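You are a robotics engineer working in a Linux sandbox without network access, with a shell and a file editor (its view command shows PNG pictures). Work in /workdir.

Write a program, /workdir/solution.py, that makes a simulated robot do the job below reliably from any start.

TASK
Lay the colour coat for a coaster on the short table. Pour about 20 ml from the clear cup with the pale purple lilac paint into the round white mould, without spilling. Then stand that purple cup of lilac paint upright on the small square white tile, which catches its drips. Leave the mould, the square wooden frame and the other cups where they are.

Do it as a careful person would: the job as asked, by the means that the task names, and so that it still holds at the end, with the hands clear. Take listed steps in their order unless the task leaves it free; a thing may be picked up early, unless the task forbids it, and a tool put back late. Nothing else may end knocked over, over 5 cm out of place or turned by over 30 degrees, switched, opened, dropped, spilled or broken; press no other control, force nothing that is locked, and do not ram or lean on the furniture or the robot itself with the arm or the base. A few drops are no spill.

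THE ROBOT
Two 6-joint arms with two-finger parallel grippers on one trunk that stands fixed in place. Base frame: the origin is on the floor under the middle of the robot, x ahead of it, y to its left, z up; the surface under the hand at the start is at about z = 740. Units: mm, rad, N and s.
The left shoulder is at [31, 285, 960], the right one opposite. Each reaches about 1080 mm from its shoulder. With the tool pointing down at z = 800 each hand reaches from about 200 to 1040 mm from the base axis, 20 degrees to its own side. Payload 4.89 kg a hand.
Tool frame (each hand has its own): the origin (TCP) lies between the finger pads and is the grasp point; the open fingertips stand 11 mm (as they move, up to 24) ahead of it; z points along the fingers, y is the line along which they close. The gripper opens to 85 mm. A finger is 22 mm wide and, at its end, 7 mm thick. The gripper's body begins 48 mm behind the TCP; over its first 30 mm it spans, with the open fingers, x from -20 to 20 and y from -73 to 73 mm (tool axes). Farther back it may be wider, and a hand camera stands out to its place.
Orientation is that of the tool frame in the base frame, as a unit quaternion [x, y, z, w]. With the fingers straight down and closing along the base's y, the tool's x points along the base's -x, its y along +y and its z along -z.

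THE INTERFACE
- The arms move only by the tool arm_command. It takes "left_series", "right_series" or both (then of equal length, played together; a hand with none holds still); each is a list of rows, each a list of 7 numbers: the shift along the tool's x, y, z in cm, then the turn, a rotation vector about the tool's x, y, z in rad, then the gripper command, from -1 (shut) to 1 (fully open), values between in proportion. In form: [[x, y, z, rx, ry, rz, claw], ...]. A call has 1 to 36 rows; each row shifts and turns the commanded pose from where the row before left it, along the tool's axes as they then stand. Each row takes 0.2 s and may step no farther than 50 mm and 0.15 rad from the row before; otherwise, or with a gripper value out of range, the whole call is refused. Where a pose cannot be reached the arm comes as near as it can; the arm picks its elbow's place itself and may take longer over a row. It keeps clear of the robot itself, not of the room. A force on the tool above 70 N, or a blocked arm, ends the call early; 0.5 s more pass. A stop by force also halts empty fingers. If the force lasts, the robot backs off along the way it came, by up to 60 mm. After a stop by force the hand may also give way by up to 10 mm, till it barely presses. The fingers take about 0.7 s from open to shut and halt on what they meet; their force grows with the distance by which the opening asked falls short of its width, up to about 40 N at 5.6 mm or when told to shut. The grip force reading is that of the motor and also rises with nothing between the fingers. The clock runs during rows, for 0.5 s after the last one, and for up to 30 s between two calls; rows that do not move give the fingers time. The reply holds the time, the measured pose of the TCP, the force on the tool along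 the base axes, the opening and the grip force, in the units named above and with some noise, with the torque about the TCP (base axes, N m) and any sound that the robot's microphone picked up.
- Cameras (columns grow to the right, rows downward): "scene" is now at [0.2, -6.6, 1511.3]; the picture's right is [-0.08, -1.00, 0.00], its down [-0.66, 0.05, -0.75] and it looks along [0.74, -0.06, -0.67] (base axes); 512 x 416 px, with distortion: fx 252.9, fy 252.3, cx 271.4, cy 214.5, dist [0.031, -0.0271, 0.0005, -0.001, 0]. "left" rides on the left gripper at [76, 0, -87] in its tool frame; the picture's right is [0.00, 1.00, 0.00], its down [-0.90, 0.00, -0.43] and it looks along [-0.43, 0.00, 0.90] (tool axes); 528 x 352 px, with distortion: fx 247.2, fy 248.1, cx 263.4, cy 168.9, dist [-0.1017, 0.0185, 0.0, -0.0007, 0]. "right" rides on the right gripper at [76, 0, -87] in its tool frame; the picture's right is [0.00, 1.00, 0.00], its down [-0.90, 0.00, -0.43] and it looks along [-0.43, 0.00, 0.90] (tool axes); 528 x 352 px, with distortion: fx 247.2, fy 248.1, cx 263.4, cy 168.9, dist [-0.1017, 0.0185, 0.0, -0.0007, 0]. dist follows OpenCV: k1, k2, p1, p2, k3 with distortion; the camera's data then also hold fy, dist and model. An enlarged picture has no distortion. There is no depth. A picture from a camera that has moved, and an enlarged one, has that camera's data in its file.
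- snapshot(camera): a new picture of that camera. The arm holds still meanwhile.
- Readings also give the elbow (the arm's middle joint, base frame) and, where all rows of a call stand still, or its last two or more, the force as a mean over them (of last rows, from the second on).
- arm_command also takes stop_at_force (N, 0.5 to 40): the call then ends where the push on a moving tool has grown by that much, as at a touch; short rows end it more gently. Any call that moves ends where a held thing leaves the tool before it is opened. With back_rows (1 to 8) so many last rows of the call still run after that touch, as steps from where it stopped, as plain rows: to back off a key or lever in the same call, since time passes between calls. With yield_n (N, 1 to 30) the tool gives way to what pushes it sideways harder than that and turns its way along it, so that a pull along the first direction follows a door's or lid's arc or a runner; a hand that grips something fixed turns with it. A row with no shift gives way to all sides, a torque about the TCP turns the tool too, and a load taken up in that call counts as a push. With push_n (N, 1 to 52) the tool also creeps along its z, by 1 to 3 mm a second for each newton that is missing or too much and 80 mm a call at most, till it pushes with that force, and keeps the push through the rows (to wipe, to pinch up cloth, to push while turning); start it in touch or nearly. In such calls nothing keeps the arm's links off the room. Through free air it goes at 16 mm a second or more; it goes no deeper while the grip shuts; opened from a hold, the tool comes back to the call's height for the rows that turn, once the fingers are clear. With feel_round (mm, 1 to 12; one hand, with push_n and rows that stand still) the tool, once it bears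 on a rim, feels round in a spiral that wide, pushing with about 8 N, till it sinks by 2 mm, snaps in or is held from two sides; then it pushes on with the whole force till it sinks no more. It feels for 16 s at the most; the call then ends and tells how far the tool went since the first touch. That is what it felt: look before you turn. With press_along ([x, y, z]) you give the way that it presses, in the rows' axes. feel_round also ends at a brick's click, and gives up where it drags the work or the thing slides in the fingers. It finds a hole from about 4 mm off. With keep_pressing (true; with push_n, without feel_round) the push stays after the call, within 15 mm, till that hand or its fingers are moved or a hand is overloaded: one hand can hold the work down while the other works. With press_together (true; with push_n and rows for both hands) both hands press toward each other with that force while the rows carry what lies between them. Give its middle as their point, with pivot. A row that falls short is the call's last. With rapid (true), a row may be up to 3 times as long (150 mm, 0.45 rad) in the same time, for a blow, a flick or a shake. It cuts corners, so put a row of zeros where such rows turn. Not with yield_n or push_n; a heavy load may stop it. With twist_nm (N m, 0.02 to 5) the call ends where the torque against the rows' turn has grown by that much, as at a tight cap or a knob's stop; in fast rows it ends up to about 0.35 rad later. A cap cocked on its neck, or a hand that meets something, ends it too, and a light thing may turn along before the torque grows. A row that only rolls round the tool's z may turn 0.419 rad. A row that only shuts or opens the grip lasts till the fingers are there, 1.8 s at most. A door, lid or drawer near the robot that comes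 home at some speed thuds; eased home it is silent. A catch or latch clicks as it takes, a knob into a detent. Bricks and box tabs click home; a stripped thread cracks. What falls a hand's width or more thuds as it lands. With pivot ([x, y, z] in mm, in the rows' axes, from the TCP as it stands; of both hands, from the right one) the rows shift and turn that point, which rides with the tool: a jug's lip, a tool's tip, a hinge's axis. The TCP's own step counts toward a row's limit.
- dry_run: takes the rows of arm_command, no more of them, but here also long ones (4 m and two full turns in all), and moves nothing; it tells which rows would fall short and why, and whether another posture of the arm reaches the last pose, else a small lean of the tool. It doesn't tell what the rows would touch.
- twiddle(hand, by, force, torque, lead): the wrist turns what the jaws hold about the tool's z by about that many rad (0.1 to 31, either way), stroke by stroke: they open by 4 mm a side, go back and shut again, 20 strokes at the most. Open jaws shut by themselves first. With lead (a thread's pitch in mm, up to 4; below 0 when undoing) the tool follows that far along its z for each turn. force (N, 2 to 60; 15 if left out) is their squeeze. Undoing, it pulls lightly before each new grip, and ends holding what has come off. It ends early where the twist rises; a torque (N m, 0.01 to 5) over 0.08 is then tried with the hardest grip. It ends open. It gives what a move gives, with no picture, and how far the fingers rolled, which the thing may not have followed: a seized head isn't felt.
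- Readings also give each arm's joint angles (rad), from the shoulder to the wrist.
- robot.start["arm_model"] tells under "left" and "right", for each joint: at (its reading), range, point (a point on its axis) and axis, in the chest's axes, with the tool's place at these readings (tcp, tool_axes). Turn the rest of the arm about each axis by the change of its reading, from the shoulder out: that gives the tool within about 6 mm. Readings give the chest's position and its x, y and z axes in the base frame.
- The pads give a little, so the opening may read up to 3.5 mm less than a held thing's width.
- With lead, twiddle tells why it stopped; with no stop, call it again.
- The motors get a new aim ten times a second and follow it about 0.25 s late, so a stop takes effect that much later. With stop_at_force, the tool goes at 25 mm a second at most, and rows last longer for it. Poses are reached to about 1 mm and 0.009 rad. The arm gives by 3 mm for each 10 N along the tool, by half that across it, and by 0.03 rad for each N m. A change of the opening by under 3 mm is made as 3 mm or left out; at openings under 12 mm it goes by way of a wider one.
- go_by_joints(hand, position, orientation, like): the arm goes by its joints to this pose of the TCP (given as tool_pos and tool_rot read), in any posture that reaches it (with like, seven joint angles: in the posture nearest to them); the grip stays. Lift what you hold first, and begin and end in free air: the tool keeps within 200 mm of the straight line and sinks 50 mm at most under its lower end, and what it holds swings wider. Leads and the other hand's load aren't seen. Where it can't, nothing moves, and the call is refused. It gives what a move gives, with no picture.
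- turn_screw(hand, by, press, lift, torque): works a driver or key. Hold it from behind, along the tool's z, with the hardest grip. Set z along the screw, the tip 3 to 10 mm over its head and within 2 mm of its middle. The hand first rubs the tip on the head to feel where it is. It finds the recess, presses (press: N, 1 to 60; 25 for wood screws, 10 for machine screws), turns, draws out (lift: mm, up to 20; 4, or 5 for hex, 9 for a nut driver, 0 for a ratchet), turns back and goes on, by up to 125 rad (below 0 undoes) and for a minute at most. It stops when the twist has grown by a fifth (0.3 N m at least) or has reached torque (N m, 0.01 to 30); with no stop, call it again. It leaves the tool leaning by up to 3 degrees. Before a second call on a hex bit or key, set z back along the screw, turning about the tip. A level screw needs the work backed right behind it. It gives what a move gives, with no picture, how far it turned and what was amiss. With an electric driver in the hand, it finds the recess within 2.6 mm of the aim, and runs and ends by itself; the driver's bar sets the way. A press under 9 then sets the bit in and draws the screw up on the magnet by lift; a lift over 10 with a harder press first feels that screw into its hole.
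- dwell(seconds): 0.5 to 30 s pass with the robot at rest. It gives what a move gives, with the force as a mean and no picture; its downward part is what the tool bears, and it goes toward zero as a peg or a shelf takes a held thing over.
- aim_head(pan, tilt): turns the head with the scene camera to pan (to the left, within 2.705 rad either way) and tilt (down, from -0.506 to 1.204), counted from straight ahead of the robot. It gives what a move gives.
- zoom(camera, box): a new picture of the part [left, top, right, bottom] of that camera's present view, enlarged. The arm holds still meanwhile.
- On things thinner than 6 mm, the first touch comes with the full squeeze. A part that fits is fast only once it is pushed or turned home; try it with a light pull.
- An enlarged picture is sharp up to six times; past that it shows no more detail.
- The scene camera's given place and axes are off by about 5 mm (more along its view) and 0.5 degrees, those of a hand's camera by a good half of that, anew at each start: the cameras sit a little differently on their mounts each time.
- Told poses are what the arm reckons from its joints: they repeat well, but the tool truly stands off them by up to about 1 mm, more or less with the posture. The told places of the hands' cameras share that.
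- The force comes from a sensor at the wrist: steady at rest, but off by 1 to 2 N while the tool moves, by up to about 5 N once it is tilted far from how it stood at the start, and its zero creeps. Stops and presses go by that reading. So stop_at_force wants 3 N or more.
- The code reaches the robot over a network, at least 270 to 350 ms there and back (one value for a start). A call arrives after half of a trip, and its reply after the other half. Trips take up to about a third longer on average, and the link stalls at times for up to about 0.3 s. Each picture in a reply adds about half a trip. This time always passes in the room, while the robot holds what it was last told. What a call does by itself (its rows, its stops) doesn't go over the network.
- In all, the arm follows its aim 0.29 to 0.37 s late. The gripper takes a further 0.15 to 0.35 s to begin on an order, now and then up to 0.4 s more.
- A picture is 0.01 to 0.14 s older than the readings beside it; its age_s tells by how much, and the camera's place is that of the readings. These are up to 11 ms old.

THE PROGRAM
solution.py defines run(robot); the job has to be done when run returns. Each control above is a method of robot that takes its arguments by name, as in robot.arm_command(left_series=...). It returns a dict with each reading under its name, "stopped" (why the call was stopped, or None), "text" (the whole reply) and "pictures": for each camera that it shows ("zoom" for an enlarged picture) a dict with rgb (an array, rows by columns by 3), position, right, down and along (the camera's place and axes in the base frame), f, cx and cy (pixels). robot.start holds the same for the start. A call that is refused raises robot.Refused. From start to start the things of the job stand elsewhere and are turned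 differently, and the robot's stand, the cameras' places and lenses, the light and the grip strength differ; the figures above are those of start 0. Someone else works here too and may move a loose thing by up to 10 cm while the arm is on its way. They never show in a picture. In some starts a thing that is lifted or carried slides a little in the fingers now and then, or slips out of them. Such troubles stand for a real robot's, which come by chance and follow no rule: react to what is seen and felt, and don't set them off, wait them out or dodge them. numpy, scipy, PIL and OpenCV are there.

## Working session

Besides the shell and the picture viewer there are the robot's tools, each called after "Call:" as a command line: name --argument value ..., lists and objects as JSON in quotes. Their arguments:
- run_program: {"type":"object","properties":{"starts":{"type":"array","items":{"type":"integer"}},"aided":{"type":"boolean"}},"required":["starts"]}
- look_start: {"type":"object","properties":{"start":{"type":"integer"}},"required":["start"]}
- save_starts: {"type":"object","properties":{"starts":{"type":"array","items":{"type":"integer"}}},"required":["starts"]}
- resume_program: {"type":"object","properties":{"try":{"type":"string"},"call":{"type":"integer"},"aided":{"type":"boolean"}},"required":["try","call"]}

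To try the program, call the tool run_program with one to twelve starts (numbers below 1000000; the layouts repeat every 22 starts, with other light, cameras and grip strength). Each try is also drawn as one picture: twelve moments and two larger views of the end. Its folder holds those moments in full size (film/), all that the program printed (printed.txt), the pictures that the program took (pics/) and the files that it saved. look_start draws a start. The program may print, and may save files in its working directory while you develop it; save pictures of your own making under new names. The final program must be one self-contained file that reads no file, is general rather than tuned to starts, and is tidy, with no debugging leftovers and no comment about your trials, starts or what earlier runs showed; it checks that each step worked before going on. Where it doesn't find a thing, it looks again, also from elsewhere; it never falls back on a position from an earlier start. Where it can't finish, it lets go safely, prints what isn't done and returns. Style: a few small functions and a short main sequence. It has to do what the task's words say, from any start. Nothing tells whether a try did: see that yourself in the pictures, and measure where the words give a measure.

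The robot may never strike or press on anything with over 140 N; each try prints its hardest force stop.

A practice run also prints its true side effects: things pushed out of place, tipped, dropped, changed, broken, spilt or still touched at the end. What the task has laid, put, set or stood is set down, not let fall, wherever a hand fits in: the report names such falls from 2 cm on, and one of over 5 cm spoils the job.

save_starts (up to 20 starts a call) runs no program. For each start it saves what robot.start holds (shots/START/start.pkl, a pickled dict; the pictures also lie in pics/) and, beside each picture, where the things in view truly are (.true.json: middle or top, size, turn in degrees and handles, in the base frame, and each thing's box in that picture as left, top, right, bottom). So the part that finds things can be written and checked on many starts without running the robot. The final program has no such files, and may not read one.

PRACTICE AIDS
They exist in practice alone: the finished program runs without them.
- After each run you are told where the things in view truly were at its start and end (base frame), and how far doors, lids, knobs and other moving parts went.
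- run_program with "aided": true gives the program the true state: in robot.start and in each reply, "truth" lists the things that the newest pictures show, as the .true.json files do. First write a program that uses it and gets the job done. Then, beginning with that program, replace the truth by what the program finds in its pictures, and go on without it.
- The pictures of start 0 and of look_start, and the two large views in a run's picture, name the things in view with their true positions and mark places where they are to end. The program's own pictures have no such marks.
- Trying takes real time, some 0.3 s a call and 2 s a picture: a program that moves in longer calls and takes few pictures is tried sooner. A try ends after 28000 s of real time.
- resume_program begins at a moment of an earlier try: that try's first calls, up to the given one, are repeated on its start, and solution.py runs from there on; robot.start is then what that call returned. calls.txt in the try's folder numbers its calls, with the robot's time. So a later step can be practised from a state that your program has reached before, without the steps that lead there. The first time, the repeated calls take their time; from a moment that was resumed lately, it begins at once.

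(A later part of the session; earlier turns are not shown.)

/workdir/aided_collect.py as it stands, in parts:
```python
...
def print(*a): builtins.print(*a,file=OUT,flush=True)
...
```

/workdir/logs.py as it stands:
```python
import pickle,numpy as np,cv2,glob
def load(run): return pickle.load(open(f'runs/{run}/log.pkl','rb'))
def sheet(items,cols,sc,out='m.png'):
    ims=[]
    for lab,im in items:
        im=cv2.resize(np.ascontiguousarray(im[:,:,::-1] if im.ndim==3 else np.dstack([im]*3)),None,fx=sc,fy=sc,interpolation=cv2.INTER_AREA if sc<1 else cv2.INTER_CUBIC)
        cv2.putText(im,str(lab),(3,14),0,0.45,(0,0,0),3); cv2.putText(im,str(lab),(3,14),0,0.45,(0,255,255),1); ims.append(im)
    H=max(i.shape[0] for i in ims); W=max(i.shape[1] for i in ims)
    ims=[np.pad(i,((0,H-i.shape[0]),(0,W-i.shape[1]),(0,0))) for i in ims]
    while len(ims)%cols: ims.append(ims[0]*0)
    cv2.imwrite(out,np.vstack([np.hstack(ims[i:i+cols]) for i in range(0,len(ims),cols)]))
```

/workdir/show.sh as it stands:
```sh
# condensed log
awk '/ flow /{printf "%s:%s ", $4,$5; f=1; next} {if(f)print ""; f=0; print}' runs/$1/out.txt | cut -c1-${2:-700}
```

```bash
cd /workdir; ls; cat main.py
```

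```text
__pycache__
a.txt
aided.py
aided_collect.py
b.txt
build.sh
calib.py
creep.sh
dump.py
dumpprog.py
edit1.py
ev1.py
ev2.py
ev3.py
ev4.py
ev5.pkl
ev5.py
exphead.py
feas.py
harness.py
inhand.py
inhand2.py
kin.py
logs.py
m.png
m2.png
main.py
mont.py
old_part1.py
pics
puddle.py
r0.png
runs
sheet.py
shots
show.sh
solution.py
start0
t_blind.py
t_moved.py
v1.py
v2.py
v3.py
v4.py
v5.py
v6.py
v7.py
vis.py
"""Pour about 20 ml of lilac paint into the mould, then stand the cup on the tile.

Things are found by laying their outlines over the pictures. One hand pours while the other
hand's camera watches the puddle grow; the level in the cup serves as a check on the amount.
"""
import cv2
import numpy as np
from scipy import ndimage
from scipy.optimize import differential_evolution
from scipy.spatial.transform import Rotation

# Lengths are in mm, volumes in ml, forces in N and angles in rad.
UP = np.array([0.0, 0.0, 1.0])
DEG = np.pi / 180
TABLE_Z = 740.0
HEIGHTS = {"cup": TABLE_Z, "tile": TABLE_Z + 7, "mould": TABLE_Z + 24}    # of the foot, the top and the rim
TABLE_MIDDLE, TABLE_SPAN = np.array([860.0, -60.0, TABLE_Z]), (300, 400)
TILE_HALF, MOULD_R, FRAME_HALF, FRAME_Z = 50.0, 54.0, 100.0, TABLE_Z + 18
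PUDDLE_DEPTH, PUDDLE_BELOW_RIM = 4.45, 17.0
FLOOR_R, FLOOR_H, TAPER, WALL = 21.6, 1.0, 0.106, 1.0       # the cup's body
RIM_R, RIM_H, RIM_THICK = 34.4, 85.5, 2.2       # the cup's rim
GRIP_H, OPEN, SNUG = 64.0, 85.0, 57.0           # SNUG holds the cup, which is not quite round, however it turns
GRIP_FORCE, LEAST_FORCE = 6.5, 4.0              # a hard grip drives the tapered cup upward, or cracks it
MOST_SLIDE = 14.0                               # with more, the cup is gripped afresh before it is tipped
CARRY_Z, OVER_CUPS_Z = TABLE_Z + 50, TABLE_Z + 105
WANTED, ENOUGH, RUN_ON = 20.0, 17.5, 0.5        # RUN_ON still flows while the cup is turned back
WRIST_BACK, WRIST_REACH = 242.0, 892.0          # the wrist's distance from the TCP, and at most from the shoulder
HAND_OUTLINE = np.array([[33, 0, 0], [5, 45, 0], [5, -45, 0], [-45, 65, 0], [-45, -65, 0], [-125, 15, 0], [-125, -15, 0]])


class Unfinished(Exception):
    """A step could not be done."""


class StartOver(Exception):
    """The cup has to be picked up afresh."""


# ---------------------------------------------------------------- geometry

def unit(v):
    return v / (np.linalg.norm(v, axis=-1, keepdims=True) + 1e-9)


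def way(angle):
    """The level direction at this angle from straight ahead."""
    return np.stack([np.cos(angle), np.sin(angle), 0.0 * angle], axis=-1)


def apart(a, b):
    return np.linalg.norm((a - b)[..., :2], axis=-1)


def facing(heading, dip=45 * DEG):
    """The tool's axes for a heading. With the fingers at 45 degrees, the hand's camera sees the cup from the side."""
    y, z = way(heading + np.pi / 2), np.cos(dip) * way(heading) - np.sin(dip) * UP
    return np.column_stack([np.cross(y, z), y, z])


def rotation(vector):
    return Rotation.from_rotvec(vector).as_matrix()


def eased(count):
    """Fractions of a way that is begun and ended softly."""
    return (1 - np.cos(np.linspace(0, np.pi, count + 1)[1:])) / 2


def grid(middle, span, pitch):
    x, y = np.meshgrid(*(np.arange(-s, s + 0.1, pitch) for s in span))
    return middle + np.stack([x, y, 0 * x], axis=-1)


def volume(level):
    bottom = FLOOR_R - WALL
    top = bottom + TAPER * (level - FLOOR_H)
    return np.pi / (3 * TAPER) * (top ** 3 - bottom ** 3) / 1000


def tilt_leaving(paint):
    """The tilt from which this much of the thick paint stays in the cup."""
    return (74.2 - (paint - 26) / 2.4) * DEG


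# ---------------------------------------------------------------- pictures

def project(pic, points):
    rays = points - pic["position"]
    depth = np.maximum(rays @ pic["along"], 1.0)
    x, y = rays @ pic["right"] / depth, rays @ pic["down"] / depth
    k1, k2 = pic.get("dist", (0, 0))[:2]
    r2 = np.minimum(x * x + y * y, 2.5)
    bend = 1 + k1 * r2 + k2 * r2 * r2
    return np.stack([pic["cx"] + pic["f"] * x * bend, pic["cy"] + pic.get("fy", pic["f"]) * y * bend], axis=-1)


def sample(layer, pixels):
    return cv2.remap(layer, pixels.astype(np.float32), None, cv2.INTER_LINEAR, borderValue=np.nan)


def develop(pic):
    """Add layers of lightness and colour that do not depend on exposure or colour cast."""
    logs = np.log(cv2.GaussianBlur(pic["rgb"].astype(np.float32), (0, 0), 0.8) + 25)
    light = logs.mean(axis=-1)
    colour = logs - light[..., None]
    grey = (np.abs(colour[..., 1]) < 0.04) & (np.ptp(colour, axis=-1) < 0.25) & (light > np.percentile(light, 30))
    if grey.any():
        colour = colour - np.median(colour[grey], axis=0)
    r, g, b = np.moveaxis(colour, -1, 0)
    lilac = (r + b) / 2 - g - 3 * (r - b - 0.08).clip(0) - 2 * (np.abs(r - g - 0.11) - 0.11).clip(0)
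    vivid = np.maximum(np.ptp(colour, axis=-1), 2 * (r - g))
    return dict(pic, light=light, blue=b - g + 0.3 * light, lilac=lilac.clip(-0.02), vivid=vivid)


def edge(pic, layer, curves, gap, scale):
    """The rise (-1 to 1) of a layer across each point of the curves, within a gap in mm."""
    pixels = project(pic, curves)
    reach = np.maximum(gap * pic["f"] / np.linalg.norm(curves - pic["position"], axis=-1, keepdims=True), 1.1)
    across = unit(np.gradient(pixels, axis=-2))[..., ::-1] * [1, -1] * reach
    rise = sample(pic[layer], pixels + across) - sample(pic[layer], pixels - across)
    return np.tanh(np.nan_to_num(rise) / scale)


def shade(pic, layer, points):
    """A layer's values at each row of points, in rising order; nought outside the picture."""
    return np.sort(np.nan_to_num(sample(pic[layer], project(pic, points))), axis=-1)


def climb(score, middle, reach):
    """The best parameters within reach of the middle, and their score."""
    best = differential_evolution(lambda x: -score(x.T), np.c_[middle - reach, middle + reach], strategy="rand1bin",
                                  popsize=20, maxiter=4 * len(middle) ** 2, mutation=(0.4, 0.8), recombination=0.95,
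                                  tol=0, seed=0, polish=False, vectorized=True, updating="deferred")
    return best.x, -best.fun


# ---------------------------------------------------------------- outlines

def cup_outline(eye, foot, axis, level):
    """The edges of the paint and of the rim as seen from the eye, for many cups at once."""
    height = ((eye - foot) * axis).sum(axis=-1, keepdims=True)
    flat = eye - foot - height * axis
    front = unit(flat)
    side = np.cross(axis, front)
    r0 = FLOOR_R - TAPER * FLOOR_H
    limb = np.arccos(np.minimum((r0 + TAPER * height) / np.linalg.norm(flat, axis=-1, keepdims=True), 0.9))

    def ring(angle, z, radius=None):
        radius = r0 + TAPER * z if radius is None else radius
        parts = ((radius * np.cos(angle), front), (radius * np.sin(angle), side), (z, axis))
        return foot[:, None] + sum(np.asarray(size)[..., None] * along[:, None] for size, along in parts)

    def surface(angle):
        slope = (front[:, 2:] * np.cos(angle) + side[:, 2:] * np.sin(angle)) / axis[:, 2:]
        return (level[:, None] - slope * r0) / (1 + TAPER * slope)

    turn, rise = np.linspace(-1, 1, 28), np.linspace(0.1, 0.9, 12)
    near, far = 0.95 * limb * turn, np.pi + (np.pi - limb) * turn
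    paint = (ring(near, FLOOR_H), ring(limb, surface(limb) * rise), ring(far, surface(far)),
             ring(-limb, surface(-limb) * rise[::-1]))
    rim = (ring(-near, RIM_H, RIM_R), ring(near, RIM_H - RIM_THICK, RIM_R), ring(far[:, ::-1], RIM_H - RIM_THICK, RIM_R))
    return paint, ring(near, surface(near)), rim


def paint_score(pic, outline, gap):
    paint, meniscus, _ = outline
    rises = [edge(pic, "lilac", curve, gap, 0.1) for curve in paint] + [edge(pic, "blue", meniscus, gap, 0.1)]
    return np.hstack(rises).mean(axis=-1)


def rim_score(pic, outline, gap):
    return np.hstack([edge(pic, "light", curve, gap, 0.3) for curve in outline[2]]).clip(0).mean(axis=-1)


def cup_score(pic, places, levels, gap):
    outline = cup_outline(pic["position"], places, UP + 0 * places, levels)
    middle = outline[1].mean(axis=1, keepdims=True)
    inside = shade(pic, "lilac", middle + 0.6 * (np.hstack(outline[0])[:, ::5] - middle))
    return paint_score(pic, outline, gap) * np.clip(inside[:, 4] / 0.12, 0, 1)


def mould_score(pic, places, walls, gap):
    circle = way(np.linspace(0, 2 * np.pi, 64))
    outer = edge(pic, "light", places[:, None] + (MOULD_R + 1) * circle, gap, 0.15)
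    inner = edge(pic, "light", places[:, None] + (MOULD_R - walls)[:, None, None] * circle[::-1], gap, 0.15)
    return (0.7 * outer + 0.3 * inner).mean(axis=-1)


def tile_score(pic, places, turns, gap):
    out = turns[:, None] + np.arange(4) * np.pi / 2
    along = np.linspace(-0.9, 0.9, 14)[:, None] * way(out + np.pi / 2)[:, :, None]
    sides = TILE_HALF * (way(out)[:, :, None] + along)
    rises = np.hstack([edge(pic, "light", places[:, None] + sides[:, k], gap, 0.12) for k in range(4)])
    border = sides[:, :, 1::3].reshape(len(places), -1, 3)
    inside, outside = (shade(pic, "light", places[:, None] + size * border) for size in (0.7, 1.3))
    return rises.mean(axis=-1) * np.clip((inside[:, 8] - outside[:, 13]) / 0.06, 0, 1)


# For each thing: its score, the first guesses and the play of its shape parameter, and the least score.
THINGS = {"cup": (cup_score, (17.0, 27.0), 6.0, 0.5),
          "mould": (mould_score, (3.0,), 1.5, 0.44),
          "tile": (tile_score, np.arange(0, 90, 15) * DEG, 10 * DEG, 0.52)}


def find(pic, name, near, span):
    """Where the picture shows a thing, within the span round a point; None if it does not."""
    score, shapes, play, least = THINGS[name]
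    places = grid(near, span, 5.0)
    rough = np.array([[score(pic, row, np.full(len(row), shape), 5.0) for row in places] for shape in shapes])
    best = rough.max(axis=0)
    peaks = np.argwhere(best == ndimage.maximum_filter(best, 7))
    fits = []
    for i, j in sorted(peaks, key=lambda peak: -best[tuple(peak)])[:4]:
        guess = np.r_[places[i, j], shapes[rough[:, i, j].argmax()]]
        guess, _ = climb(lambda x: score(pic, x[:, :3], x[:, 3], 2.5), guess, np.array([10, 10, 8, play]))
        fits.append(climb(lambda x: score(pic, x[:, :3], x[:, 3], 1.0), guess, np.array([3, 3, 3, play / 3])))
    fit, quality = max(fits, key=lambda pair: pair[1])
    dbg("find", name, fit, quality, fits)  #DBG
    return fit[:3] if quality >= least else None


def find_held_cup(pic, place, turn):
    """The foot and axis of the cup in a hand at this pose, and the paint in it (None if the fit is poor)."""
    def cups(x):
        axis = unit(np.c_[x[:, 3:5], np.ones(len(x))]) @ frame.T
        return place + x[:, :3] @ frame.T - GRIP_H * axis, axis

    def score(x, gap):
        outline = cup_outline(pic["position"], *cups(x), x[:, 5])
        return 0.6 * paint_score(pic, outline, gap) + 0.4 * rim_score(pic, outline, gap)

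    frame = turn @ facing(0.0).T
    fit, _ = climb(lambda x: score(x, 1.5), np.array([5, 0, -10, 0, 0, 22]), np.array([19, 6, 25, 0.45, 0.13, 14]))
    fit, quality = climb(lambda x: score(x, 0.5), fit, np.array([12, 3, 5, 0.18, 0.06, 4]))
    (foot,), (axis,) = cups(fit[None])
    dbg("held", fit, quality, pic, cup_outline(pic["position"], *cups(fit[None]), fit[5:]))  #DBG
    return foot, axis, volume(fit[5]) if quality > 0.35 else None


def at_height(pic, point, z):
    """The point moved along its line of sight to a known height."""
    ray = point - pic["position"]
    return pic["position"] + ray * (z - pic["position"][2]) / ray[2]


def other_cups(pic):
    """Points on the table where strongly coloured paint stands."""
    places = grid(TABLE_MIDDLE + 22 * UP, TABLE_SPAN, 4.0)
    vivid = sample(pic["vivid"], project(pic, places)) > 0.75
    return places[ndimage.binary_opening(vivid, iterations=2)]


def see_puddle(pic, mould):
    """The paint in the mould, from the area that it covers, and how far off the middle it lies."""
    floor = grid(mould - PUDDLE_BELOW_RIM * UP, (MOULD_R, MOULD_R), 0.5)
    lilac = np.nan_to_num(sample(pic["lilac"], project(pic, floor)))
    off_middle = apart(floor, mould)
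    least = max(0.06, 0.6 * np.percentile(lilac[off_middle < 25], 90))
    patches, _ = ndimage.label(ndimage.binary_opening((lilac > least) & (off_middle < MOULD_R - 6), iterations=3))
    central = patches[(patches > 0) & (off_middle < 25)]
    if not central.size:
        return 0.0, np.zeros(3)
    wet = np.zeros(patches.shape, np.uint8)
    cv2.fillConvexPoly(wet, cv2.convexHull(np.argwhere(patches.T == np.bincount(central).argmax())), 1)     # with its glints
    dbg("puddle", pic, floor, wet > 0)  #DBG
    return wet.sum() * 0.25 * PUDDLE_DEPTH / 1000, (floor[wet > 0].mean(axis=0) - mould) * [1, 1, 0]


def enlarge(robot, camera, pic, point, radius):
    """A close view of a ball of this radius round a point of the picture."""
    size = np.array(pic["rgb"].shape[1::-1])
    half = size * min(radius * pic["f"] / np.linalg.norm(point - pic["position"]) / size[1], 0.5)
    middle = np.clip(project(pic, point), half, size - half)
    return robot.zoom(camera=camera, box=np.r_[middle - half, middle + half].tolist())["pictures"]["zoom"]


# ---------------------------------------------------------------- the arm

class Arm:
    """One arm with its gripper, its camera and the cup that it may hold."""

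    def __init__(self, robot, side):
        self.robot, self.side, self.state = robot, side, robot.start
        self.sign = 1 if side == "left" else -1
        self.shoulder = np.array(robot.start["arm_model"][side]["point"][0])
        self.width = OPEN
        self.foot = self.axis = None        # the held cup, in tool axes
        self.paint = None                   # the paint in it, if it was made out at the last look
        self.lens_shift = np.zeros(3)       # how far the camera is from its told place, in tool axes

    def read(self, name):
        return self.state[f"{self.side}_{name}"]

    def pose(self):
        return np.array(self.read("tool_pos")), Rotation.from_quat(self.read("tool_rot")).as_matrix()

    def heading(self):
        across = self.pose()[1][:, 1]
        return np.arctan2(-across[0], across[1])

    def bearing(self, place):
        return np.arctan2(place[1] - self.shoulder[1], place[0] - self.shoulder[0])

    def overreach(self, place, turn):
        return apart(place - WRIST_BACK * turn[:, 2], self.shoulder) - WRIST_REACH

    def play(self, poses, **options):
        """Go through the poses, one row each."""
        for first in range(0, len(poses), 36):
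            (place, turn), rows = self.pose(), []
            for next_place, next_turn in poses[first:first + 36]:
                spin = Rotation.from_matrix(turn.T @ next_turn).as_rotvec()
                rows.append([*(turn.T @ (next_place - place) / 10).tolist(), *spin.tolist(), 2 * self.width / OPEN - 1])
                place, turn = next_place, next_turn
< truncated lines 364-396 >
...      self.bring(np.r_[self.cup_foot()[:2], OVER_CUPS_Z], self.heading())
            self.bring(np.array([680.0, 340.0 * self.sign, OVER_CUPS_Z]), 0.0)

    def grip(self, width):
        self.width = width
        self.play([self.pose()] * 4)

    def squeeze(self, force):
        """Close by small steps until the fingers press so hard; False if there is nothing between them."""
        while self.width > SNUG or self.read("finger_force") < force:
            if self.width < 2 * FLOOR_R + 6:
                return False
            self.grip(min(self.width - 3, SNUG + 6))
        return True

    def keep_hold(self):
        if self.foot is not None and not self.squeeze(LEAST_FORCE):
            self.release()
            raise StartOver("it slipped out of the fingers")

    def release(self):
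        """Open and back away along the fingers."""
        self.foot = self.axis = None
        self.grip(OPEN)
        place, turn = self.pose()
        self.move(place - 130 * turn[:, 2], turn)

    def holding(self, foot, heading, tip=None):
        """The pose that brings the held cup's foot as near to a place as it can get, upright or else tipped so."""
        righting = np.cross(facing(heading) @ self.axis, UP)
        if tip is None:
            tip, righting = np.eye(3), righting.clip(-5 * DEG, 5 * DEG)     # more would bring the wrist too low
        turn = tip @ rotation(righting) @ facing(heading)
        place = foot - turn @ self.foot
        return place - max(self.overreach(place, turn), 0) * way(self.bearing(place)), turn

    def cup_foot(self):
        place, turn = self.pose()
        return place + turn @ self.foot

    def slide(self):
        """How far the cup has shifted and swivelled between the fingers."""
        return np.linalg.norm(self.foot + GRIP_H * self.axis) + 40 * np.linalg.norm(facing(0.0) @ self.axis - UP)

    def corrected(self, pic):
        return develop(dict(pic, position=pic["position"] + self.pose()[1] @ self.lens_shift))

    def view(self):
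        return self.corrected(self.robot.snapshot(camera=self.side)["pictures"][self.side])

    def look(self, point, radius, view=None):
        """A close picture from the hand, round a point of its view."""
        return self.corrected(enlarge(self.robot, self.side, view or self.view(), point, radius))

    def see_cup(self, ground=None):
        """Note how the cup sits between the fingers. The first one seen on a known ground trues the camera's place."""
        for _ in range(3):
            (place, turn), pic = self.pose(), self.view()
            foot, axis, self.paint = find_held_cup(pic, place, turn)
            if self.paint:
                if ground and not self.lens_shift.any():
                    shift = at_height(pic, foot, ground) - foot
                    self.lens_shift, foot = turn.T @ shift, foot + shift
                self.foot, self.axis = turn.T @ (foot - place), turn.T @ axis
                return True
            self.state = self.robot.dwell(seconds=3)
            self.keep_hold()
        return False

    def bring(self, foot, heading):
        """Take the upright cup's foot straight to a place, and make good what it slides on the way."""
        for _ in range(3):
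            before = self.foot
            self.move(*self.holding(foot, heading))
            if not self.see_cup() or np.linalg.norm(self.foot - before) < 7:
                return


# ---------------------------------------------------------------- the table

class Table:
    """What is known of the things on the table and of the pouring."""

    def __init__(self, robot, arms):
        self.robot, self.arms = robot, arms
        self.places = {}
        self.cups = None        # where the other cups' paint is
        self.home = None        # where the lilac cup was first gripped
        self.full = None        # the paint in it then
        self.poured = 0.0

    def room(self, points):
        """How far the points keep from the other cups' paint."""
        return apart(np.reshape(points, (-1, 1, 3)), self.cups).min(initial=np.inf)

    def height(self, name, place):
        """A thing's height there. Once it has been in the hand, the cup may stand on the tile, mould or frame."""
        if name == "cup" and self.full:
            mould = self.places["mould"]
            if apart(place, self.places["tile"]) < TILE_HALF + 10 or apart(place, mould) < MOULD_R - 10:
                return HEIGHTS["tile"]
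            if np.abs(place - mould)[:2].max() < FRAME_HALF:
                return FRAME_Z
        return HEIGHTS[name]

    def spot(self, pic, name, near, span):
        """Note a thing's place if the picture shows it, clear of the other cups."""
        seen = find(pic, name, np.r_[near[:2], max(near[2], HEIGHTS[name])], span)
        if seen is None:
            return False
        place = at_height(pic, seen, self.height(name, seen))
        if self.room(place) < 30:
            return False
        self.places[name] = place
        return True

    def views(self):
        """Pictures of the whole table: from several turns of the head, then from the free hands."""
        for pan, tilt, shift in ((-0.06, 0.73, 0), (0.2, 0.7, 100), (-0.3, 0.8, -100)):
            self.robot.aim_head(pan=pan, tilt=tilt)
            wide = self.robot.snapshot(camera="scene")["pictures"]["scene"]
            yield develop(enlarge(self.robot, "scene", wide, TABLE_MIDDLE + [-40, shift, 0], 380))
        for arm in self.arms:
            if arm.foot is None:
                arm.move(np.array([620.0, 120.0 * arm.sign, 1080.0]), facing(0.0, 70 * DEG))
                pic = arm.look(TABLE_MIDDLE, 330)
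                arm.draw_aside()
                yield pic

    def survey(self, names):
        """Clear the view and look for these things until all are found."""
        for arm in self.arms:
            arm.draw_aside()
        for number, pic in enumerate(self.views()):
            if number == 0:
                self.cups = other_cups(pic)
            names = [name for name in names if not self.spot(pic, name, TABLE_MIDDLE, TABLE_SPAN)]
            if not names:
                return
        raise Unfinished(f"found no {' and no '.join(names)}")


def best_heading(arm, table, place):
    """The heading that leaves the hand room and reach at a place, and its merit."""
    def merit(heading):
        room = table.room(place + HAND_OUTLINE @ rotation(heading * UP).T)
        return min(room, 35) - 5 * abs(heading) - 2 * max(arm.overreach(place, facing(heading)) + 20, 0)

    heading = max(arm.bearing(place) + np.array([0, -5, 5, -10, 10, -20, 20]) * DEG, key=merit)
    return heading, merit(heading)


def carry(arm, table, foot, heading):
    """Take the upright cup to a place: low over the table, or over the other cups where they are in the way."""
    start, start_heading = arm.cup_foot(), arm.heading()
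    if apart(start, foot) > 15:
        swept = [start + s * (foot - start) + HAND_OUTLINE @ rotation((s * heading + (1 - s) * start_heading) * UP).T
                 for s in np.linspace(0, 1, 20)]
        height = max(start[2], CARRY_Z if table.room(swept) > 15 else OVER_CUPS_Z)
        for place, course in ((start, start_heading), (foot, heading)):
            if place[2] < height - 15:
                arm.bring(np.r_[place[:2], height], course)
    arm.bring(foot, heading)


def home_in(arm, table, name, go_to):
    """Go to a thing and look, until it is where the hand expects it."""
    for _ in range(6):
        expected = table.places[name]
        go_to(expected)
        if not table.spot(arm.look(expected, 85), name, expected, (50, 50)):
            table.survey([name])
        elif apart(table.places[name], expected) < 18:
            return
    raise Unfinished(f"could not close in on the {name}")


# ---------------------------------------------------------------- the steps

def choose_arm(table):
    """The arm with the most room and reach at the cup and at the tile."""
    return max(table.arms, key=lambda arm: sum(best_heading(arm, table, table.places[name])[1] for name in ("cup", "tile")))


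def pick_up(arm, table):
    """Slide the open fingers round the cup, watching that it stays put, then grip it."""
    def stand_off(cup, back):
        turn = facing(best_heading(arm, table, cup)[0])
        arm.move(cup + GRIP_H * UP - back * turn[:, 2], turn)

    def closes_in(back):
        cup = table.places["cup"]
        stand_off(cup, back)
        if table.spot(arm.look(cup + 15 * UP, 50), "cup", cup, (15, 15)) and apart(table.places["cup"], cup) < 6:
            return True
        stand_off(cup, 140)
        return False

    for _ in range(4):
        home_in(arm, table, "cup", lambda cup: stand_off(cup, 140))
        if closes_in(70) and closes_in(0):
            if arm.squeeze(GRIP_FORCE) and arm.see_cup(ground=table.places["cup"][2]):
                if table.full is None:
                    table.home, table.full = table.places["cup"], arm.paint
                return
            arm.release()
    raise Unfinished("could not grip the cup")


def pouring_pose(arm, aim, tilt):
    """The pose with the cup tipped between its far side and a finger, its lip over a point at the mould's rim height."""
    heading = arm.bearing(aim) - arm.sign * 30 * DEG
    outward = way(heading - arm.sign * 60 * DEG)
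    tip = rotation(np.cross(UP, outward) * tilt)
    lip = aim + max(14 + (RIM_H + 12) * np.cos(tilt) - 10 * np.sin(tilt), 34) * UP
    return arm.holding(lip - tip @ (32 * outward + RIM_H * UP), heading, tip)


def watch_mould(watcher, mould):
    """Set the free hand's camera on the mould; give a function that tells the paint in it."""
    watcher.move(mould + [0, 155 * watcher.sign, 265], facing(-watcher.sign * 90 * DEG, 90 * DEG))
    view = watcher.view()
    seen = find(watcher.look(mould, 62, view), "mould", mould, (15, 15))
    if seen is not None:
        return lambda: see_puddle(watcher.look(mould, 62, view), seen)


def tip_to(arm, aim, tilt):
    """Turn the cup about its lip to this tilt; False if that was cut short."""
    now = np.arccos(min((arm.pose()[1] @ arm.axis)[2], 1.0))
    rows = 1 + int(abs(tilt - now) / (3 * DEG))
    return arm.follow([pouring_pose(arm, aim, now + (tilt - now) * s) for s in eased(rows)])


def run_paint(arm, mould, puddle, goal, tilt, steepest):
    """Tip the cup a little further whenever the flow slackens, until the puddle has reached the goal."""
    arm.move(*pouring_pose(arm, mould, 0.0))
    aim, before = mould, 0.0
    while tilt < steepest and tip_to(arm, aim, tilt):
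        now, offset = puddle()
        dbg("flow", arm, tilt, now, offset)  #DBG
        if now >= goal:
            break
        slack, step = (1.4, 0.8) if now < goal - 4 else (0.5, 0.5)
        if now - before < slack:
            tilt += step * DEG
        if 0.5 < now < 8:
            aim = mould + np.clip(aim - mould - 0.3 * offset, -14, 14)      # keep the puddle off the mould's wall
        before = now
    if not any(tip_to(arm, aim, 0.0) for _ in range(3)):
        raise Unfinished("could not turn the cup upright")


def pour(arm, table):
    """Pour under the free hand's camera, then check the amount by the puddle and by the level in the cup."""
    watcher = next(other for other in table.arms if other is not arm)
    for go in range(6):
        home_in(arm, table, "mould", lambda mould: carry(arm, table, mould + [-20, 25 * arm.sign, 48], 0.0))
        mould = table.places["mould"]
        puddle = watch_mould(watcher, mould)
        if puddle is None:
            continue
        seen, _ = puddle()
        dbg("measure", arm.paint or 0, table.full - (arm.paint or 0), seen)  #DBG
        table.poured = seen
        if go and arm.paint:
            table.poured = np.clip(seen, table.full - arm.paint - 5, table.full - arm.paint + 5)
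        if table.poured >= ENOUGH:
            return watcher.draw_aside()
        if not arm.paint or arm.slide() > MOST_SLIDE:
            raise StartOver("it has slid too far to be poured from")
        run_paint(arm, mould, puddle, seen + WANTED - table.poured - RUN_ON,
                  tilt_leaving(table.full - seen) - 4 * DEG, tilt_leaving(table.full - WANTED) + (4 + 2 * go) * DEG)
    raise Unfinished("could not pour enough")


def set_down(arm, table, place):
    """Lower the cup until it is felt to stand on a place, then let go. A touch that comes early is tried again."""
    heading = best_heading(arm, table, place)[0]
    carry(arm, table, place + 25 * UP, heading)
    for _ in range(3):
        heights = np.arange(arm.cup_foot()[2] - place[2] - 2, -9, -2)
        arm.play([arm.holding(place + height * UP, heading) for height in heights], stop_at_force=4)
        dbg("down", arm, place)  #DBG
        if arm.cup_foot()[2] < place[2] + 3:
            break
    arm.release()


def stand_on_tile(arm, table):
    """Stand the cup on the tile and see that it is there."""
    def hover(tile):
        heading = best_heading(arm, table, tile)[0]
        carry(arm, table, tile - 40 * way(heading) + 42 * UP, heading)

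    home_in(arm, table, "tile", hover)
    tile = table.places["tile"]
    place, turn = arm.holding(tile, best_heading(arm, table, tile)[0])
    if apart(place + turn @ arm.foot, tile) > 20:
        raise StartOver("this arm does not reach the tile")
    set_down(arm, table, tile)
    pic = arm.look(tile, 85)
    seen = all(table.spot(pic, name, tile, (50, 50)) for name in ("tile", "cup"))
    if not seen or apart(table.places["cup"], table.places["tile"]) > TILE_HALF - FLOOR_R:
        raise StartOver("it is not seen wholly on the tile")


def let_go(table):
    """Stand a held cup back where it was taken from and clear the hands."""
    for arm in sorted(table.arms, key=lambda arm: arm.foot is not None):
        try:
            if arm.foot is not None:
                set_down(arm, table, table.home)
            arm.draw_aside()
        except (Unfinished, StartOver, table.robot.Refused) as trouble:
            print(f"Trouble while clearing the {arm.side} hand: {trouble}.")


def do_job(table):
    for _ in range(6):
        try:
            table.survey(["cup", "mould", "tile"])
            arm = choose_arm(table)
            pick_up(arm, table)
            if table.poured < ENOUGH:
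                pour(arm, table)
            stand_on_tile(arm, table)
            return arm.draw_aside()
        except StartOver as reason:
            print(f"Picking the cup up again: {reason}.")
            let_go(table)
    raise Unfinished("the cup would not stay in the hand or on the tile")


def run(robot):
    table = Table(robot, [Arm(robot, "left"), Arm(robot, "right")])
    try:
        do_job(table)
        print(f"Poured about {table.poured:.1f} ml; the cup stands on the tile.")
    except (Unfinished, robot.Refused) as trouble:
        print(f"Not done: {trouble}. The mould holds about {table.poured:.0f} ml and the cup is not on the tile.")
        let_go(table)
```

```bash
cd /workdir; sh show.sh 026_start55; ls runs/026_start55; cat runs/026_start55/calls.txt | cut -c1-160
```

```text
[7 10s] find cup [ 643.8 -108.4  750.8   29.3] q 0.65 2nd 0.41 true [655.0, -115.0, 783.0]
[7 10s] find mould [768.4  70.5 762.3   5.0] q 0.83 2nd 0.29 true [770.0, 65.0, 752.0]
[7 10s] find tile [1074.5  100.4  737.8    0.1] q 0.93 2nd 0.60 true [1065.0, 94.0, 743.0]
[10 23s] find cup [ 651.8 -113.5  741.8   27.7] q 0.78 2nd 0.01 true [655.0, -115.0, 783.0]
[13 27s] find cup [ 655.8 -115.1  737.8   29.6] q 0.84 2nd 0.00 true [655.0, -115.0, 783.0]
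[16 30s] find cup [ 654.8 -114.7  738.8   29.1] q 0.80 2nd 0.00 true [655.0, -115.0, 783.0]
[18 37s] STOPPED row 4 (left hand): the held thing left the tool; 
[20 39s] held [ 4.3  0.5 -1.2] [1.1 0.3] V 42.7 q 0.52 (59.7, 10.7) ([655.0, -115.0, 783.0], 0)
[21 44s] STOPPED row 6 (left hand): the held thing left the tool; 
[37 70s] find cup [632.2 -97.3 750.7  27.6] q 0.64 2nd 0.42 true [643.0, -104.0, 783.0]
[37 70s] find mould [768.7  70.5 762.0   5.0] q 0.83 2nd 0.28 true [770.0, 65.0, 752.0]
[37 70s] find tile [1075.5  100.5  737.1    0.1] q 0.93 2nd 0.59 true [1065.0, 94.0, 743.0]
[40 82s] find cup [ 640.9 -102.7  739.7   28.2] q 0.71 2nd 0.01 true [643.0, -104.0, 783.0]
[43 86s] find cup [ 644.0 -104.0  736.9   29.3] q 0.79 2nd 0.00 true [643.0, -104.0, 783.0]
[46 90s] find cup [ 642.2 -103.7  739.1   28.9] q 0.78 2nd 0.00 true [643.0, -104.0, 783.0]
[50 98s] held [ 2.4 -1.2 -0.2] [ 0.9 -1.1] V 41.6 q 0.50 (58.9, 7.2) ([643.0, -104.0, 783.0], 0)
[52 103s] held [ 1.6  0.2 -0.7] [ 4.4 -0.4] V 42.3 q 0.43 (58.9, 6.7) ([640.0, -102.0, 832.0], 3)
[54 110s] held [ 4.9 -0.1 -0.7] [ 4.5 -0.7] V 39.5 q 0.43 (58.9, 7.6) ([746.0, 95.0, 854.0], 1)
[56 110s] find mould [768.0  64.8 762.0   1.7] q 0.71 2nd 0.28 true [770.0, 65.0, 752.0]
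[59 119s] find mould [769.9  63.7 769.0   3.9] q 0.78 2nd 0.00 true [770.0, 65.0, 752.0]
[60 119s] measure left 39.5 level 3.3 puddle 0.0
63.2:0.0(0,0) 64.0:0.0(0,0) 64.8:0.0(0,0) 65.6:0.0(0,0) 66.4:0.0(0,0) 67.2:0.0(0,0) 68.0:0.2(-4,6) 68.8:1.4(-2,6) 69.6:2.9(-2,6) 69.6:4.4(-2,6) 69.6:6.0(-2,4) 69.6:7.2(-2,4) 70.4:7.9(-2,3) 71.2:8.6(-1,3) 72.0:10.3(-1,2) 72.0:12.1(-1,1) 72.0:12.3(-1,0) 72.8:13.0(-1,1) 73.6:14.2(-1,0) 74.4:16.3(-1,-0) 74.4:17.6(-1,-1) 74.4:18.3(-1,-1) 74.4:19.1(-1,-1) 74.4:19.2(-1,-1) 74.9:19.6(-1,-1) 
[114 186s] held [ 5.4 -0.1 -0.3] [ 4.5 -0.6] V 20.0 q 0.49 (58.9, 8.0) ([744.0, 90.0, 854.0], 1)
[116 186s] find mould [766.7  64.6 762.8   2.0] q 0.74 2nd 0.20 true [770.0, 65.0, 752.0]
[119 191s] find mould [769.8  63.9 769.0   3.9] q 0.75 2nd 0.00 true [770.0, 65.0, 752.0]
[120 191s] measure left 20.0 level 22.7 puddle 20.0
[123 202s] STOPPED row 11 (left hand): the held thing left the tool;
[139 228s] find cup [ 698.2 -459.7  729.9    9.0] q 0.39 2nd 0.34 true [770.0, 58.0, 779.0]
[139 228s] find mould [764.9  70.0 765.7   5.0] q 0.91 2nd 0.28 true [770.0, 65.0, 752.0]
[139 228s] find tile [1074.7  100.5  737.7    0.1] q 0.93 2nd 0.58 true [1065.0, 94.0, 743.0]
[142 236s] find cup [737.1  73.2 750.2   9.0] q 0.33 2nd 0.32 true [770.0, 58.0, 779.0]
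[145 241s] find cup [ 697.8 -457.2  730.7    9.0] q 0.41 2nd 0.34 true [770.0, 58.0, 779.0]
[150 255s] find cup [743.6  63.9 750.9   9.0] q 0.39 2nd 0.31 true [770.0, 58.0, 779.0]
[155 268s] find cup [760.8  44.7 750.8  16.1] q 0.48 2nd 0.29 true [770.0, 58.0, 779.0]
calls.txt
film
film.png
held020.jpg
held050.jpg
held052.jpg
held054.jpg
held114.jpg
log.pkl
out.txt
pics
printed.txt
puddle075.jpg
puddle077.jpg
puddle079.jpg
puddle081.jpg
puddle083.jpg
puddle085.jpg
puddle087.jpg
puddle089.jpg
puddle091.jpg
puddle093.jpg
puddle095.jpg
puddle097.jpg
puddle099.jpg
puddle101.jpg
puddle103.jpg
puddle105.jpg
puddle107.jpg
puddle109.jpg
puddle111.jpg
puddle120.jpg
solution.py
1 1.2 s arm_command
2 3.8 s arm_command
3 5.2 s arm_command
4 8.0 s arm_command
5 9.5 s aim_head
6 9.8 s snapshot
7 10.3 s zoom
8 22.9 s arm_command
9 23.2 s snapshot
10 23.8 s zoom
11 27.1 s arm_command
12 27.5 s snapshot
13 28.0 s zoom
14 30.4 s arm_command
15 30.8 s snapshot
16 31.4 s zoom
17 34.2 s arm_command
18 36.6 s arm_command
19 39.0 s arm_command
20 39.3 s snapshot
21 44.3 s arm_command
22 46.1 s arm_command
23 47.9 s arm_command
24 49.6 s arm_command
25 51.8 s arm_command
26 54.0 s arm_command
27 55.4 s arm_command
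28 60.6 s arm_command
29 62.0 s arm_command
30 63.5 s arm_command
31 64.8 s arm_command
32 66.2 s arm_command
33 67.6 s arm_command
34 69.0 s arm_command
35 70.4 s aim_head
36 70.7 s snapshot
37 71.3 s zoom
38 82.5 s arm_command
39 82.8 s snapshot
40 83.4 s zoom
41 86.3 s arm_command
42 86.7 s snapshot
43 87.3 s zoom
44 89.7 s arm_command
45 90.0 s snapshot
46 90.6 s zoom
47 93.6 s arm_command
48 95.4 s arm_command
49 97.5 s arm_command
50 98.1 s snapshot
51 103.0 s arm_command
52 103.4 s snapshot
53 110.3 s arm_command
54 110.6 s snapshot
55 112.7 s snapshot
56 113.2 s zoom
57 119.3 s arm_command
58 119.7 s snapshot
59 120.2 s zoom
60 121.1 s zoom
61 126.5 s arm_command
62 132.0 s arm_command
63 132.3 s zoom
64 133.7 s arm_command
65 134.1 s zoom
66 135.4 s arm_command
67 135.8 s zoom
68 137.2 s arm_command
69 137.6 s zoom
70 139.0 s arm_command
71 139.3 s zoom
72 140.7 s arm_command
73 141.2 s zoom
74 142.5 s arm_command
75 142.8 s zoom
76 144.3 s arm_command
77 144.6 s zoom
78 146.0 s arm_command
79 146.4 s zoom
80 147.8 s arm_command
81 148.1 s zoom
82 149.5 s arm_command
83 149.9 s zoom
84 151.4 s arm_command
85 151.7 s zoom
86 153.1 s arm_command
87 153.6 s zoom
88 155.1 s arm_command
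89 155.4 s zoom
90 156.9 s arm_command
91 157.2 s zoom
92 158.6 s arm_command
93 158.9 s zoom
94 160.3 s arm_command
95 160.8 s zoom
96 162.1 s arm_command
97 162.5 s zoom
98 163.8 s arm_command
99 164.2 s zoom
100 165.6 s arm_command
101 165.9 s zoom
102 167.2 s arm_command
103 167.6 s zoom
104 169.1 s arm_command
105 169.4 s zoom
106 170.8 s arm_command
107 171.2 s zoom
108 172.6 s arm_command
109 172.9 s zoom
110 174.3 s arm_command
111 174.7 s zoom
112 180.8 s arm_command
113 186.1 s arm_command
114 186.4 s snapshot
115 188.2 s snapshot
116 188.8 s zoom
117 191.1 s arm_command
118 191.4 s snapshot
119 191.9 s zoom
120 192.6 s zoom
121 194.3 s arm_command
122 199.4 s arm_command
123 202.3 s arm_command
124 204.1 s arm_command
125 206.1 s arm_command
126 208.0 s arm_command
127 210.2 s arm_command
128 212.3 s arm_command
129 213.8 s arm_command
130 218.0 s arm_command
131 219.4 s arm_command
132 220.8 s arm_command
133 222.2 s arm_command
134 223.6 s arm_command
135 225.0 s arm_command
136 226.4 s arm_command
137 227.7 s aim_head
138 228.1 s snapshot
139 228.5 s zoom
140 236.1 s aim_head
141 236.4 s snapshot
142 236.9 s zoom
143 241.2 s aim_head
144 241.6 s snapshot
145 242.0 s zoom
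146 248.4 s arm_command
147 248.8 s snapshot
148 249.5 s zoom
149 251.1 s arm_command
150 254.9 s arm_command
151 261.3 s arm_command
152 261.6 s snapshot
153 262.1 s zoom
154 263.7 s arm_command
155 267.5 s arm_command
156 271.4 s arm_command
157 272.9 s arm_command
158 274.3 s arm_command
159 275.7 s arm_command
```

```bash
cd /workdir; sed -n 358,400p main.py; cat harness.py; python3 -c "
import logs
d=logs.load('026_start55')
for g in d['grip']:
    if g[0]<36 or 45<g[0]<56 or 110<g[0]<137: print(g)
"
```

```text
                return False
            self.grip(min(self.width - 3, SNUG + 6))
        return True

    def keep_hold(self):
        if self.foot is not None and not self.squeeze(LEAST_FORCE):
            self.release()
            raise StartOver("it slipped out of the fingers")

    def release(self):
        """Open and back away along the fingers."""
        self.foot = self.axis = None
        self.grip(OPEN)
        place, turn = self.pose()
        self.move(place - 130 * turn[:, 2], turn)

    def holding(self, foot, heading, tip=None):
        """The pose that brings the held cup's foot as near to a place as it can get, upright or else tipped so."""
        righting = np.cross(facing(heading) @ self.axis, UP)
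        if tip is None:
            tip, righting = np.eye(3), righting.clip(-5 * DEG, 5 * DEG)     # more would bring the wrist too low
        turn = tip @ rotation(righting) @ facing(heading)
        place = foot - turn @ self.foot
        return place - max(self.overreach(place, turn), 0) * way(self.bearing(place)), turn

    def cup_foot(self):
        place, turn = self.pose()
        return place + turn @ self.foot

    def slide(self):
        """How far the cup has shifted and swivelled between the fingers."""
        return np.linalg.norm(self.foot + GRIP_H * self.axis) + 40 * np.linalg.norm(facing(0.0) @ self.axis - UP)

    def corrected(self, pic):
        return develop(dict(pic, position=pic["position"] + self.pose()[1] @ self.lens_shift))

    def view(self):
        return self.corrected(self.robot.snapshot(camera=self.side)["pictures"][self.side])

    def look(self, point, radius, view=None):
        """A close picture from the hand, round a point of its view."""
        return self.corrected(enlarge(self.robot, self.side, view or self.view(), point, radius))



# ================= development harness =================
import pickle as _pk, builtins as _b, traceback as _tb
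np.set_printoptions(precision=1, suppress=True, linewidth=200, floatmode='fixed')
_OUT = open('out.txt', 'w'); _LOG = []; _S = {'truth': [], 'time': 0, 'n': 0, 'last': {}, 'poured': []}
def _p(*a): _b.print(f"[{_S['n']} {_S['time']:.0f}s]", *a, file=_OUT, flush=True)
def _true(name):
    k = {'cup': 'paint cup', 'mould': 'coaster mold', 'tile': 'ceramic tile'}[name]
    t = [t for t in _S['truth'] if t['name'] == k]
    return t[0] if t else None
class _Spy:
    def __init__(s, r): s._r = r; s.start = r.start; s.Refused = r.Refused
    def __getattr__(s, n):
        def f(**k):
            r = getattr(s._r, n)(**k); _S['n'] += 1; _S['time'] = r.get('time', _S['time'])
            if r.get('pictures'):
                _S['truth'] = r.get('truth', [])
                for c, pic in r['pictures'].items(): _LOG.append(dict(n=_S['n'], cam=c, pic=dict(pic), truth=_S['truth']))
            if n in ('arm_command', 'dwell'):
                _S.setdefault('grip', []).append((_S['n'], _S['time'], n, r['left_opening'], r['left_finger_force'], r['right_opening'], r['right_finger_force']))
                if r['stopped']: _p('STOPPED', r['stopped'][11:60])
            return r
        return f
def _draw(pic, curves):
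    im = pic['rgb'].copy()
    for c in curves:
        for u, v in project(pic, c.reshape(-1, 3)): cv2.circle(im, (int(u * 16), int(v * 16)), 10, (255, 255, 0), -1, cv2.LINE_AA, 4)
    return im[:, :, ::-1]
def dbg(kind, *a):
    if kind == 'find':
        t = _true(a[0]); _p('find', a[0], a[1], f'q {a[2]:.2f} 2nd {sorted([0] + [q for _, q in a[3]])[-2]:.2f}', 'true', t and t['centre'])
    elif kind == 'held':
        x, q, whole, o = a; t = _true('cup'); g = _S['grip'][-1]
        _p('held', x[:3], np.degrees(x[3:5]), f'V {volume(x[5]):.1f} q {q:.2f}', g[3:5] if g[3] < g[5] else g[5:], t and (t['centre'], t['tilt']))
        cv2.imwrite(f"held{_S['n']:03d}.jpg", _draw(whole, [*o[0], o[1], *o[2]]))
    elif kind == 'puddle':
        pic, floor, wet = a; im = cv2.remap(pic['rgb'], project(pic, floor).astype(np.float32), None, cv2.INTER_LINEAR)
        im[wet & ~ndimage.binary_erosion(wet)] = (255, 255, 0); cv2.imwrite(f"puddle{_S['n']:03d}.jpg", im[::-1, :, ::-1])
    elif kind == 'measure':
        _p(f'measure left {a[0]:.1f} level {a[1]:.1f} puddle {a[2]:.1f}'); _S['poured'].append(f'{a[1]:.1f}/{a[2]:.1f}')
    elif kind == 'flow':
        _p(f'flow {np.degrees(a[1]):.1f} {a[2]:.1f}({a[3][0]:.0f},{a[3][1]:.0f})', a[0].read('finger_force'), _true('cup') and _true('cup')['tilt'])
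    elif kind == 'tilted':
        arm = a[0]; _p('tilted', f'{np.degrees(a[1]):.1f} is {np.degrees(np.arccos((arm.pose()[1] @ arm.axis)[2])):.1f}', a[2], np.array(arm.read('joint angles')))
    elif kind == 'down':
        _p('down', a[0].side, a[0].cup_foot(), a[1], a[0].state['stopped'] is not None, a[0].read('ft_force'))
    else: _p(kind, *a)
_run = run
def run(robot):
    try: _run(_Spy(robot))
    except Exception: _p(_tb.format_exc()); raise
    finally:
        _b.print(' '.join(_S['poured'])); _pk.dump(dict(log=_LOG, grip=_S.get('grip')), open('log.pkl', 'wb'))
(1, 1.2, 'arm_command', 85.3, 0.1, 85.3, 0.0)
(2, 3.8, 'arm_command', 85.3, 0.0, 85.3, 0.1)
(3, 5.2, 'arm_command', 85.3, 0.0, 85.3, 0.1)
(4, 8.0, 'arm_command', 85.3, 0.2, 85.3, 0.1)
(8, 22.9, 'arm_command', 85.3, 0.1, 85.3, 0.0)
(11, 27.1, 'arm_command', 85.3, 0.0, 85.3, 0.1)
(14, 30.4, 'arm_command', 85.3, 0.0, 85.3, 0.0)
(17, 34.2, 'arm_command', 63.2, 0.2, 85.3, 0.0)
(18, 36.6, 'arm_command', 68.4, 2.1, 85.3, 0.1)
(19, 39.0, 'arm_command', 59.7, 10.7, 85.3, 0.0)
(21, 44.3, 'arm_command', 61.2, 0.0, 85.3, 0.0)
(22, 46.1, 'arm_command', 54.5, 0.0, 85.3, 0.0)
(23, 47.9, 'arm_command', 51.3, 0.0, 85.3, 0.0)
(24, 49.6, 'arm_command', 48.4, 0.1, 85.3, 0.0)
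(25, 51.8, 'arm_command', 85.3, 0.1, 85.3, 0.0)
(26, 54.0, 'arm_command', 85.3, 0.0, 85.3, 0.0)
(27, 55.4, 'arm_command', 85.3, 0.1, 85.3, 0.1)
(28, 60.6, 'arm_command', 85.3, 0.0, 85.3, 0.1)
(29, 62.0, 'arm_command', 85.3, 0.0, 85.3, 0.1)
(30, 63.5, 'arm_command', 85.3, 0.2, 85.3, 0.1)
(31, 64.8, 'arm_command', 85.3, 0.1, 85.3, 0.1)
(32, 66.2, 'arm_command', 85.3, 0.0, 85.3, 0.1)
(33, 67.6, 'arm_command', 85.3, 0.1, 85.3, 0.1)
(34, 69.0, 'arm_command', 85.3, 0.1, 85.3, 0.0)
(47, 93.6, 'arm_command', 63.2, 0.0, 85.3, 0.0)
(48, 95.4, 'arm_command', 60.3, 0.2, 85.3, 0.2)
(49, 97.5, 'arm_command', 58.9, 7.2, 85.3, 0.1)
(51, 103.0, 'arm_command', 58.9, 6.7, 85.3, 0.0)
(53, 110.3, 'arm_command', 58.9, 7.6, 85.3, 0.1)
(112, 180.8, 'arm_command', 58.9, 7.3, 85.3, 0.0)
(113, 186.1, 'arm_command', 58.9, 8.0, 85.3, 0.0)
(117, 191.1, 'arm_command', 58.9, 6.5, 85.3, 0.1)
(121, 194.3, 'arm_command', 58.9, 7.1, 85.3, 0.0)
(122, 199.4, 'arm_command', 58.9, 7.1, 85.3, 0.0)
(123, 202.3, 'arm_command', 57.7, 0.1, 85.3, 0.1)
(124, 204.1, 'arm_command', 54.5, 0.0, 85.3, 0.1)
(125, 206.1, 'arm_command', 51.6, 0.0, 85.3, 0.1)
(126, 208.0, 'arm_command', 48.4, 0.0, 85.3, 0.1)
(127, 210.2, 'arm_command', 85.3, 0.0, 85.3, 0.1)
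(128, 212.3, 'arm_command', 85.3, 0.1, 85.3, 0.0)
(129, 213.8, 'arm_command', 85.3, 0.0, 85.3, 0.1)
(130, 218.0, 'arm_command', 85.3, 0.0, 85.3, 0.0)
(131, 219.4, 'arm_command', 85.3, 0.1, 85.3, 0.1)
(132, 220.8, 'arm_command', 85.3, 0.1, 85.3, 0.1)
(133, 222.2, 'arm_command', 85.3, 0.0, 85.3, 0.1)
(134, 223.6, 'arm_command', 85.3, 0.0, 85.3, 0.1)
(135, 225.0, 'arm_command', 85.3, 0.0, 85.3, 0.0)
(136, 226.4, 'arm_command', 85.3, 0.1, 85.3, 0.1)
```

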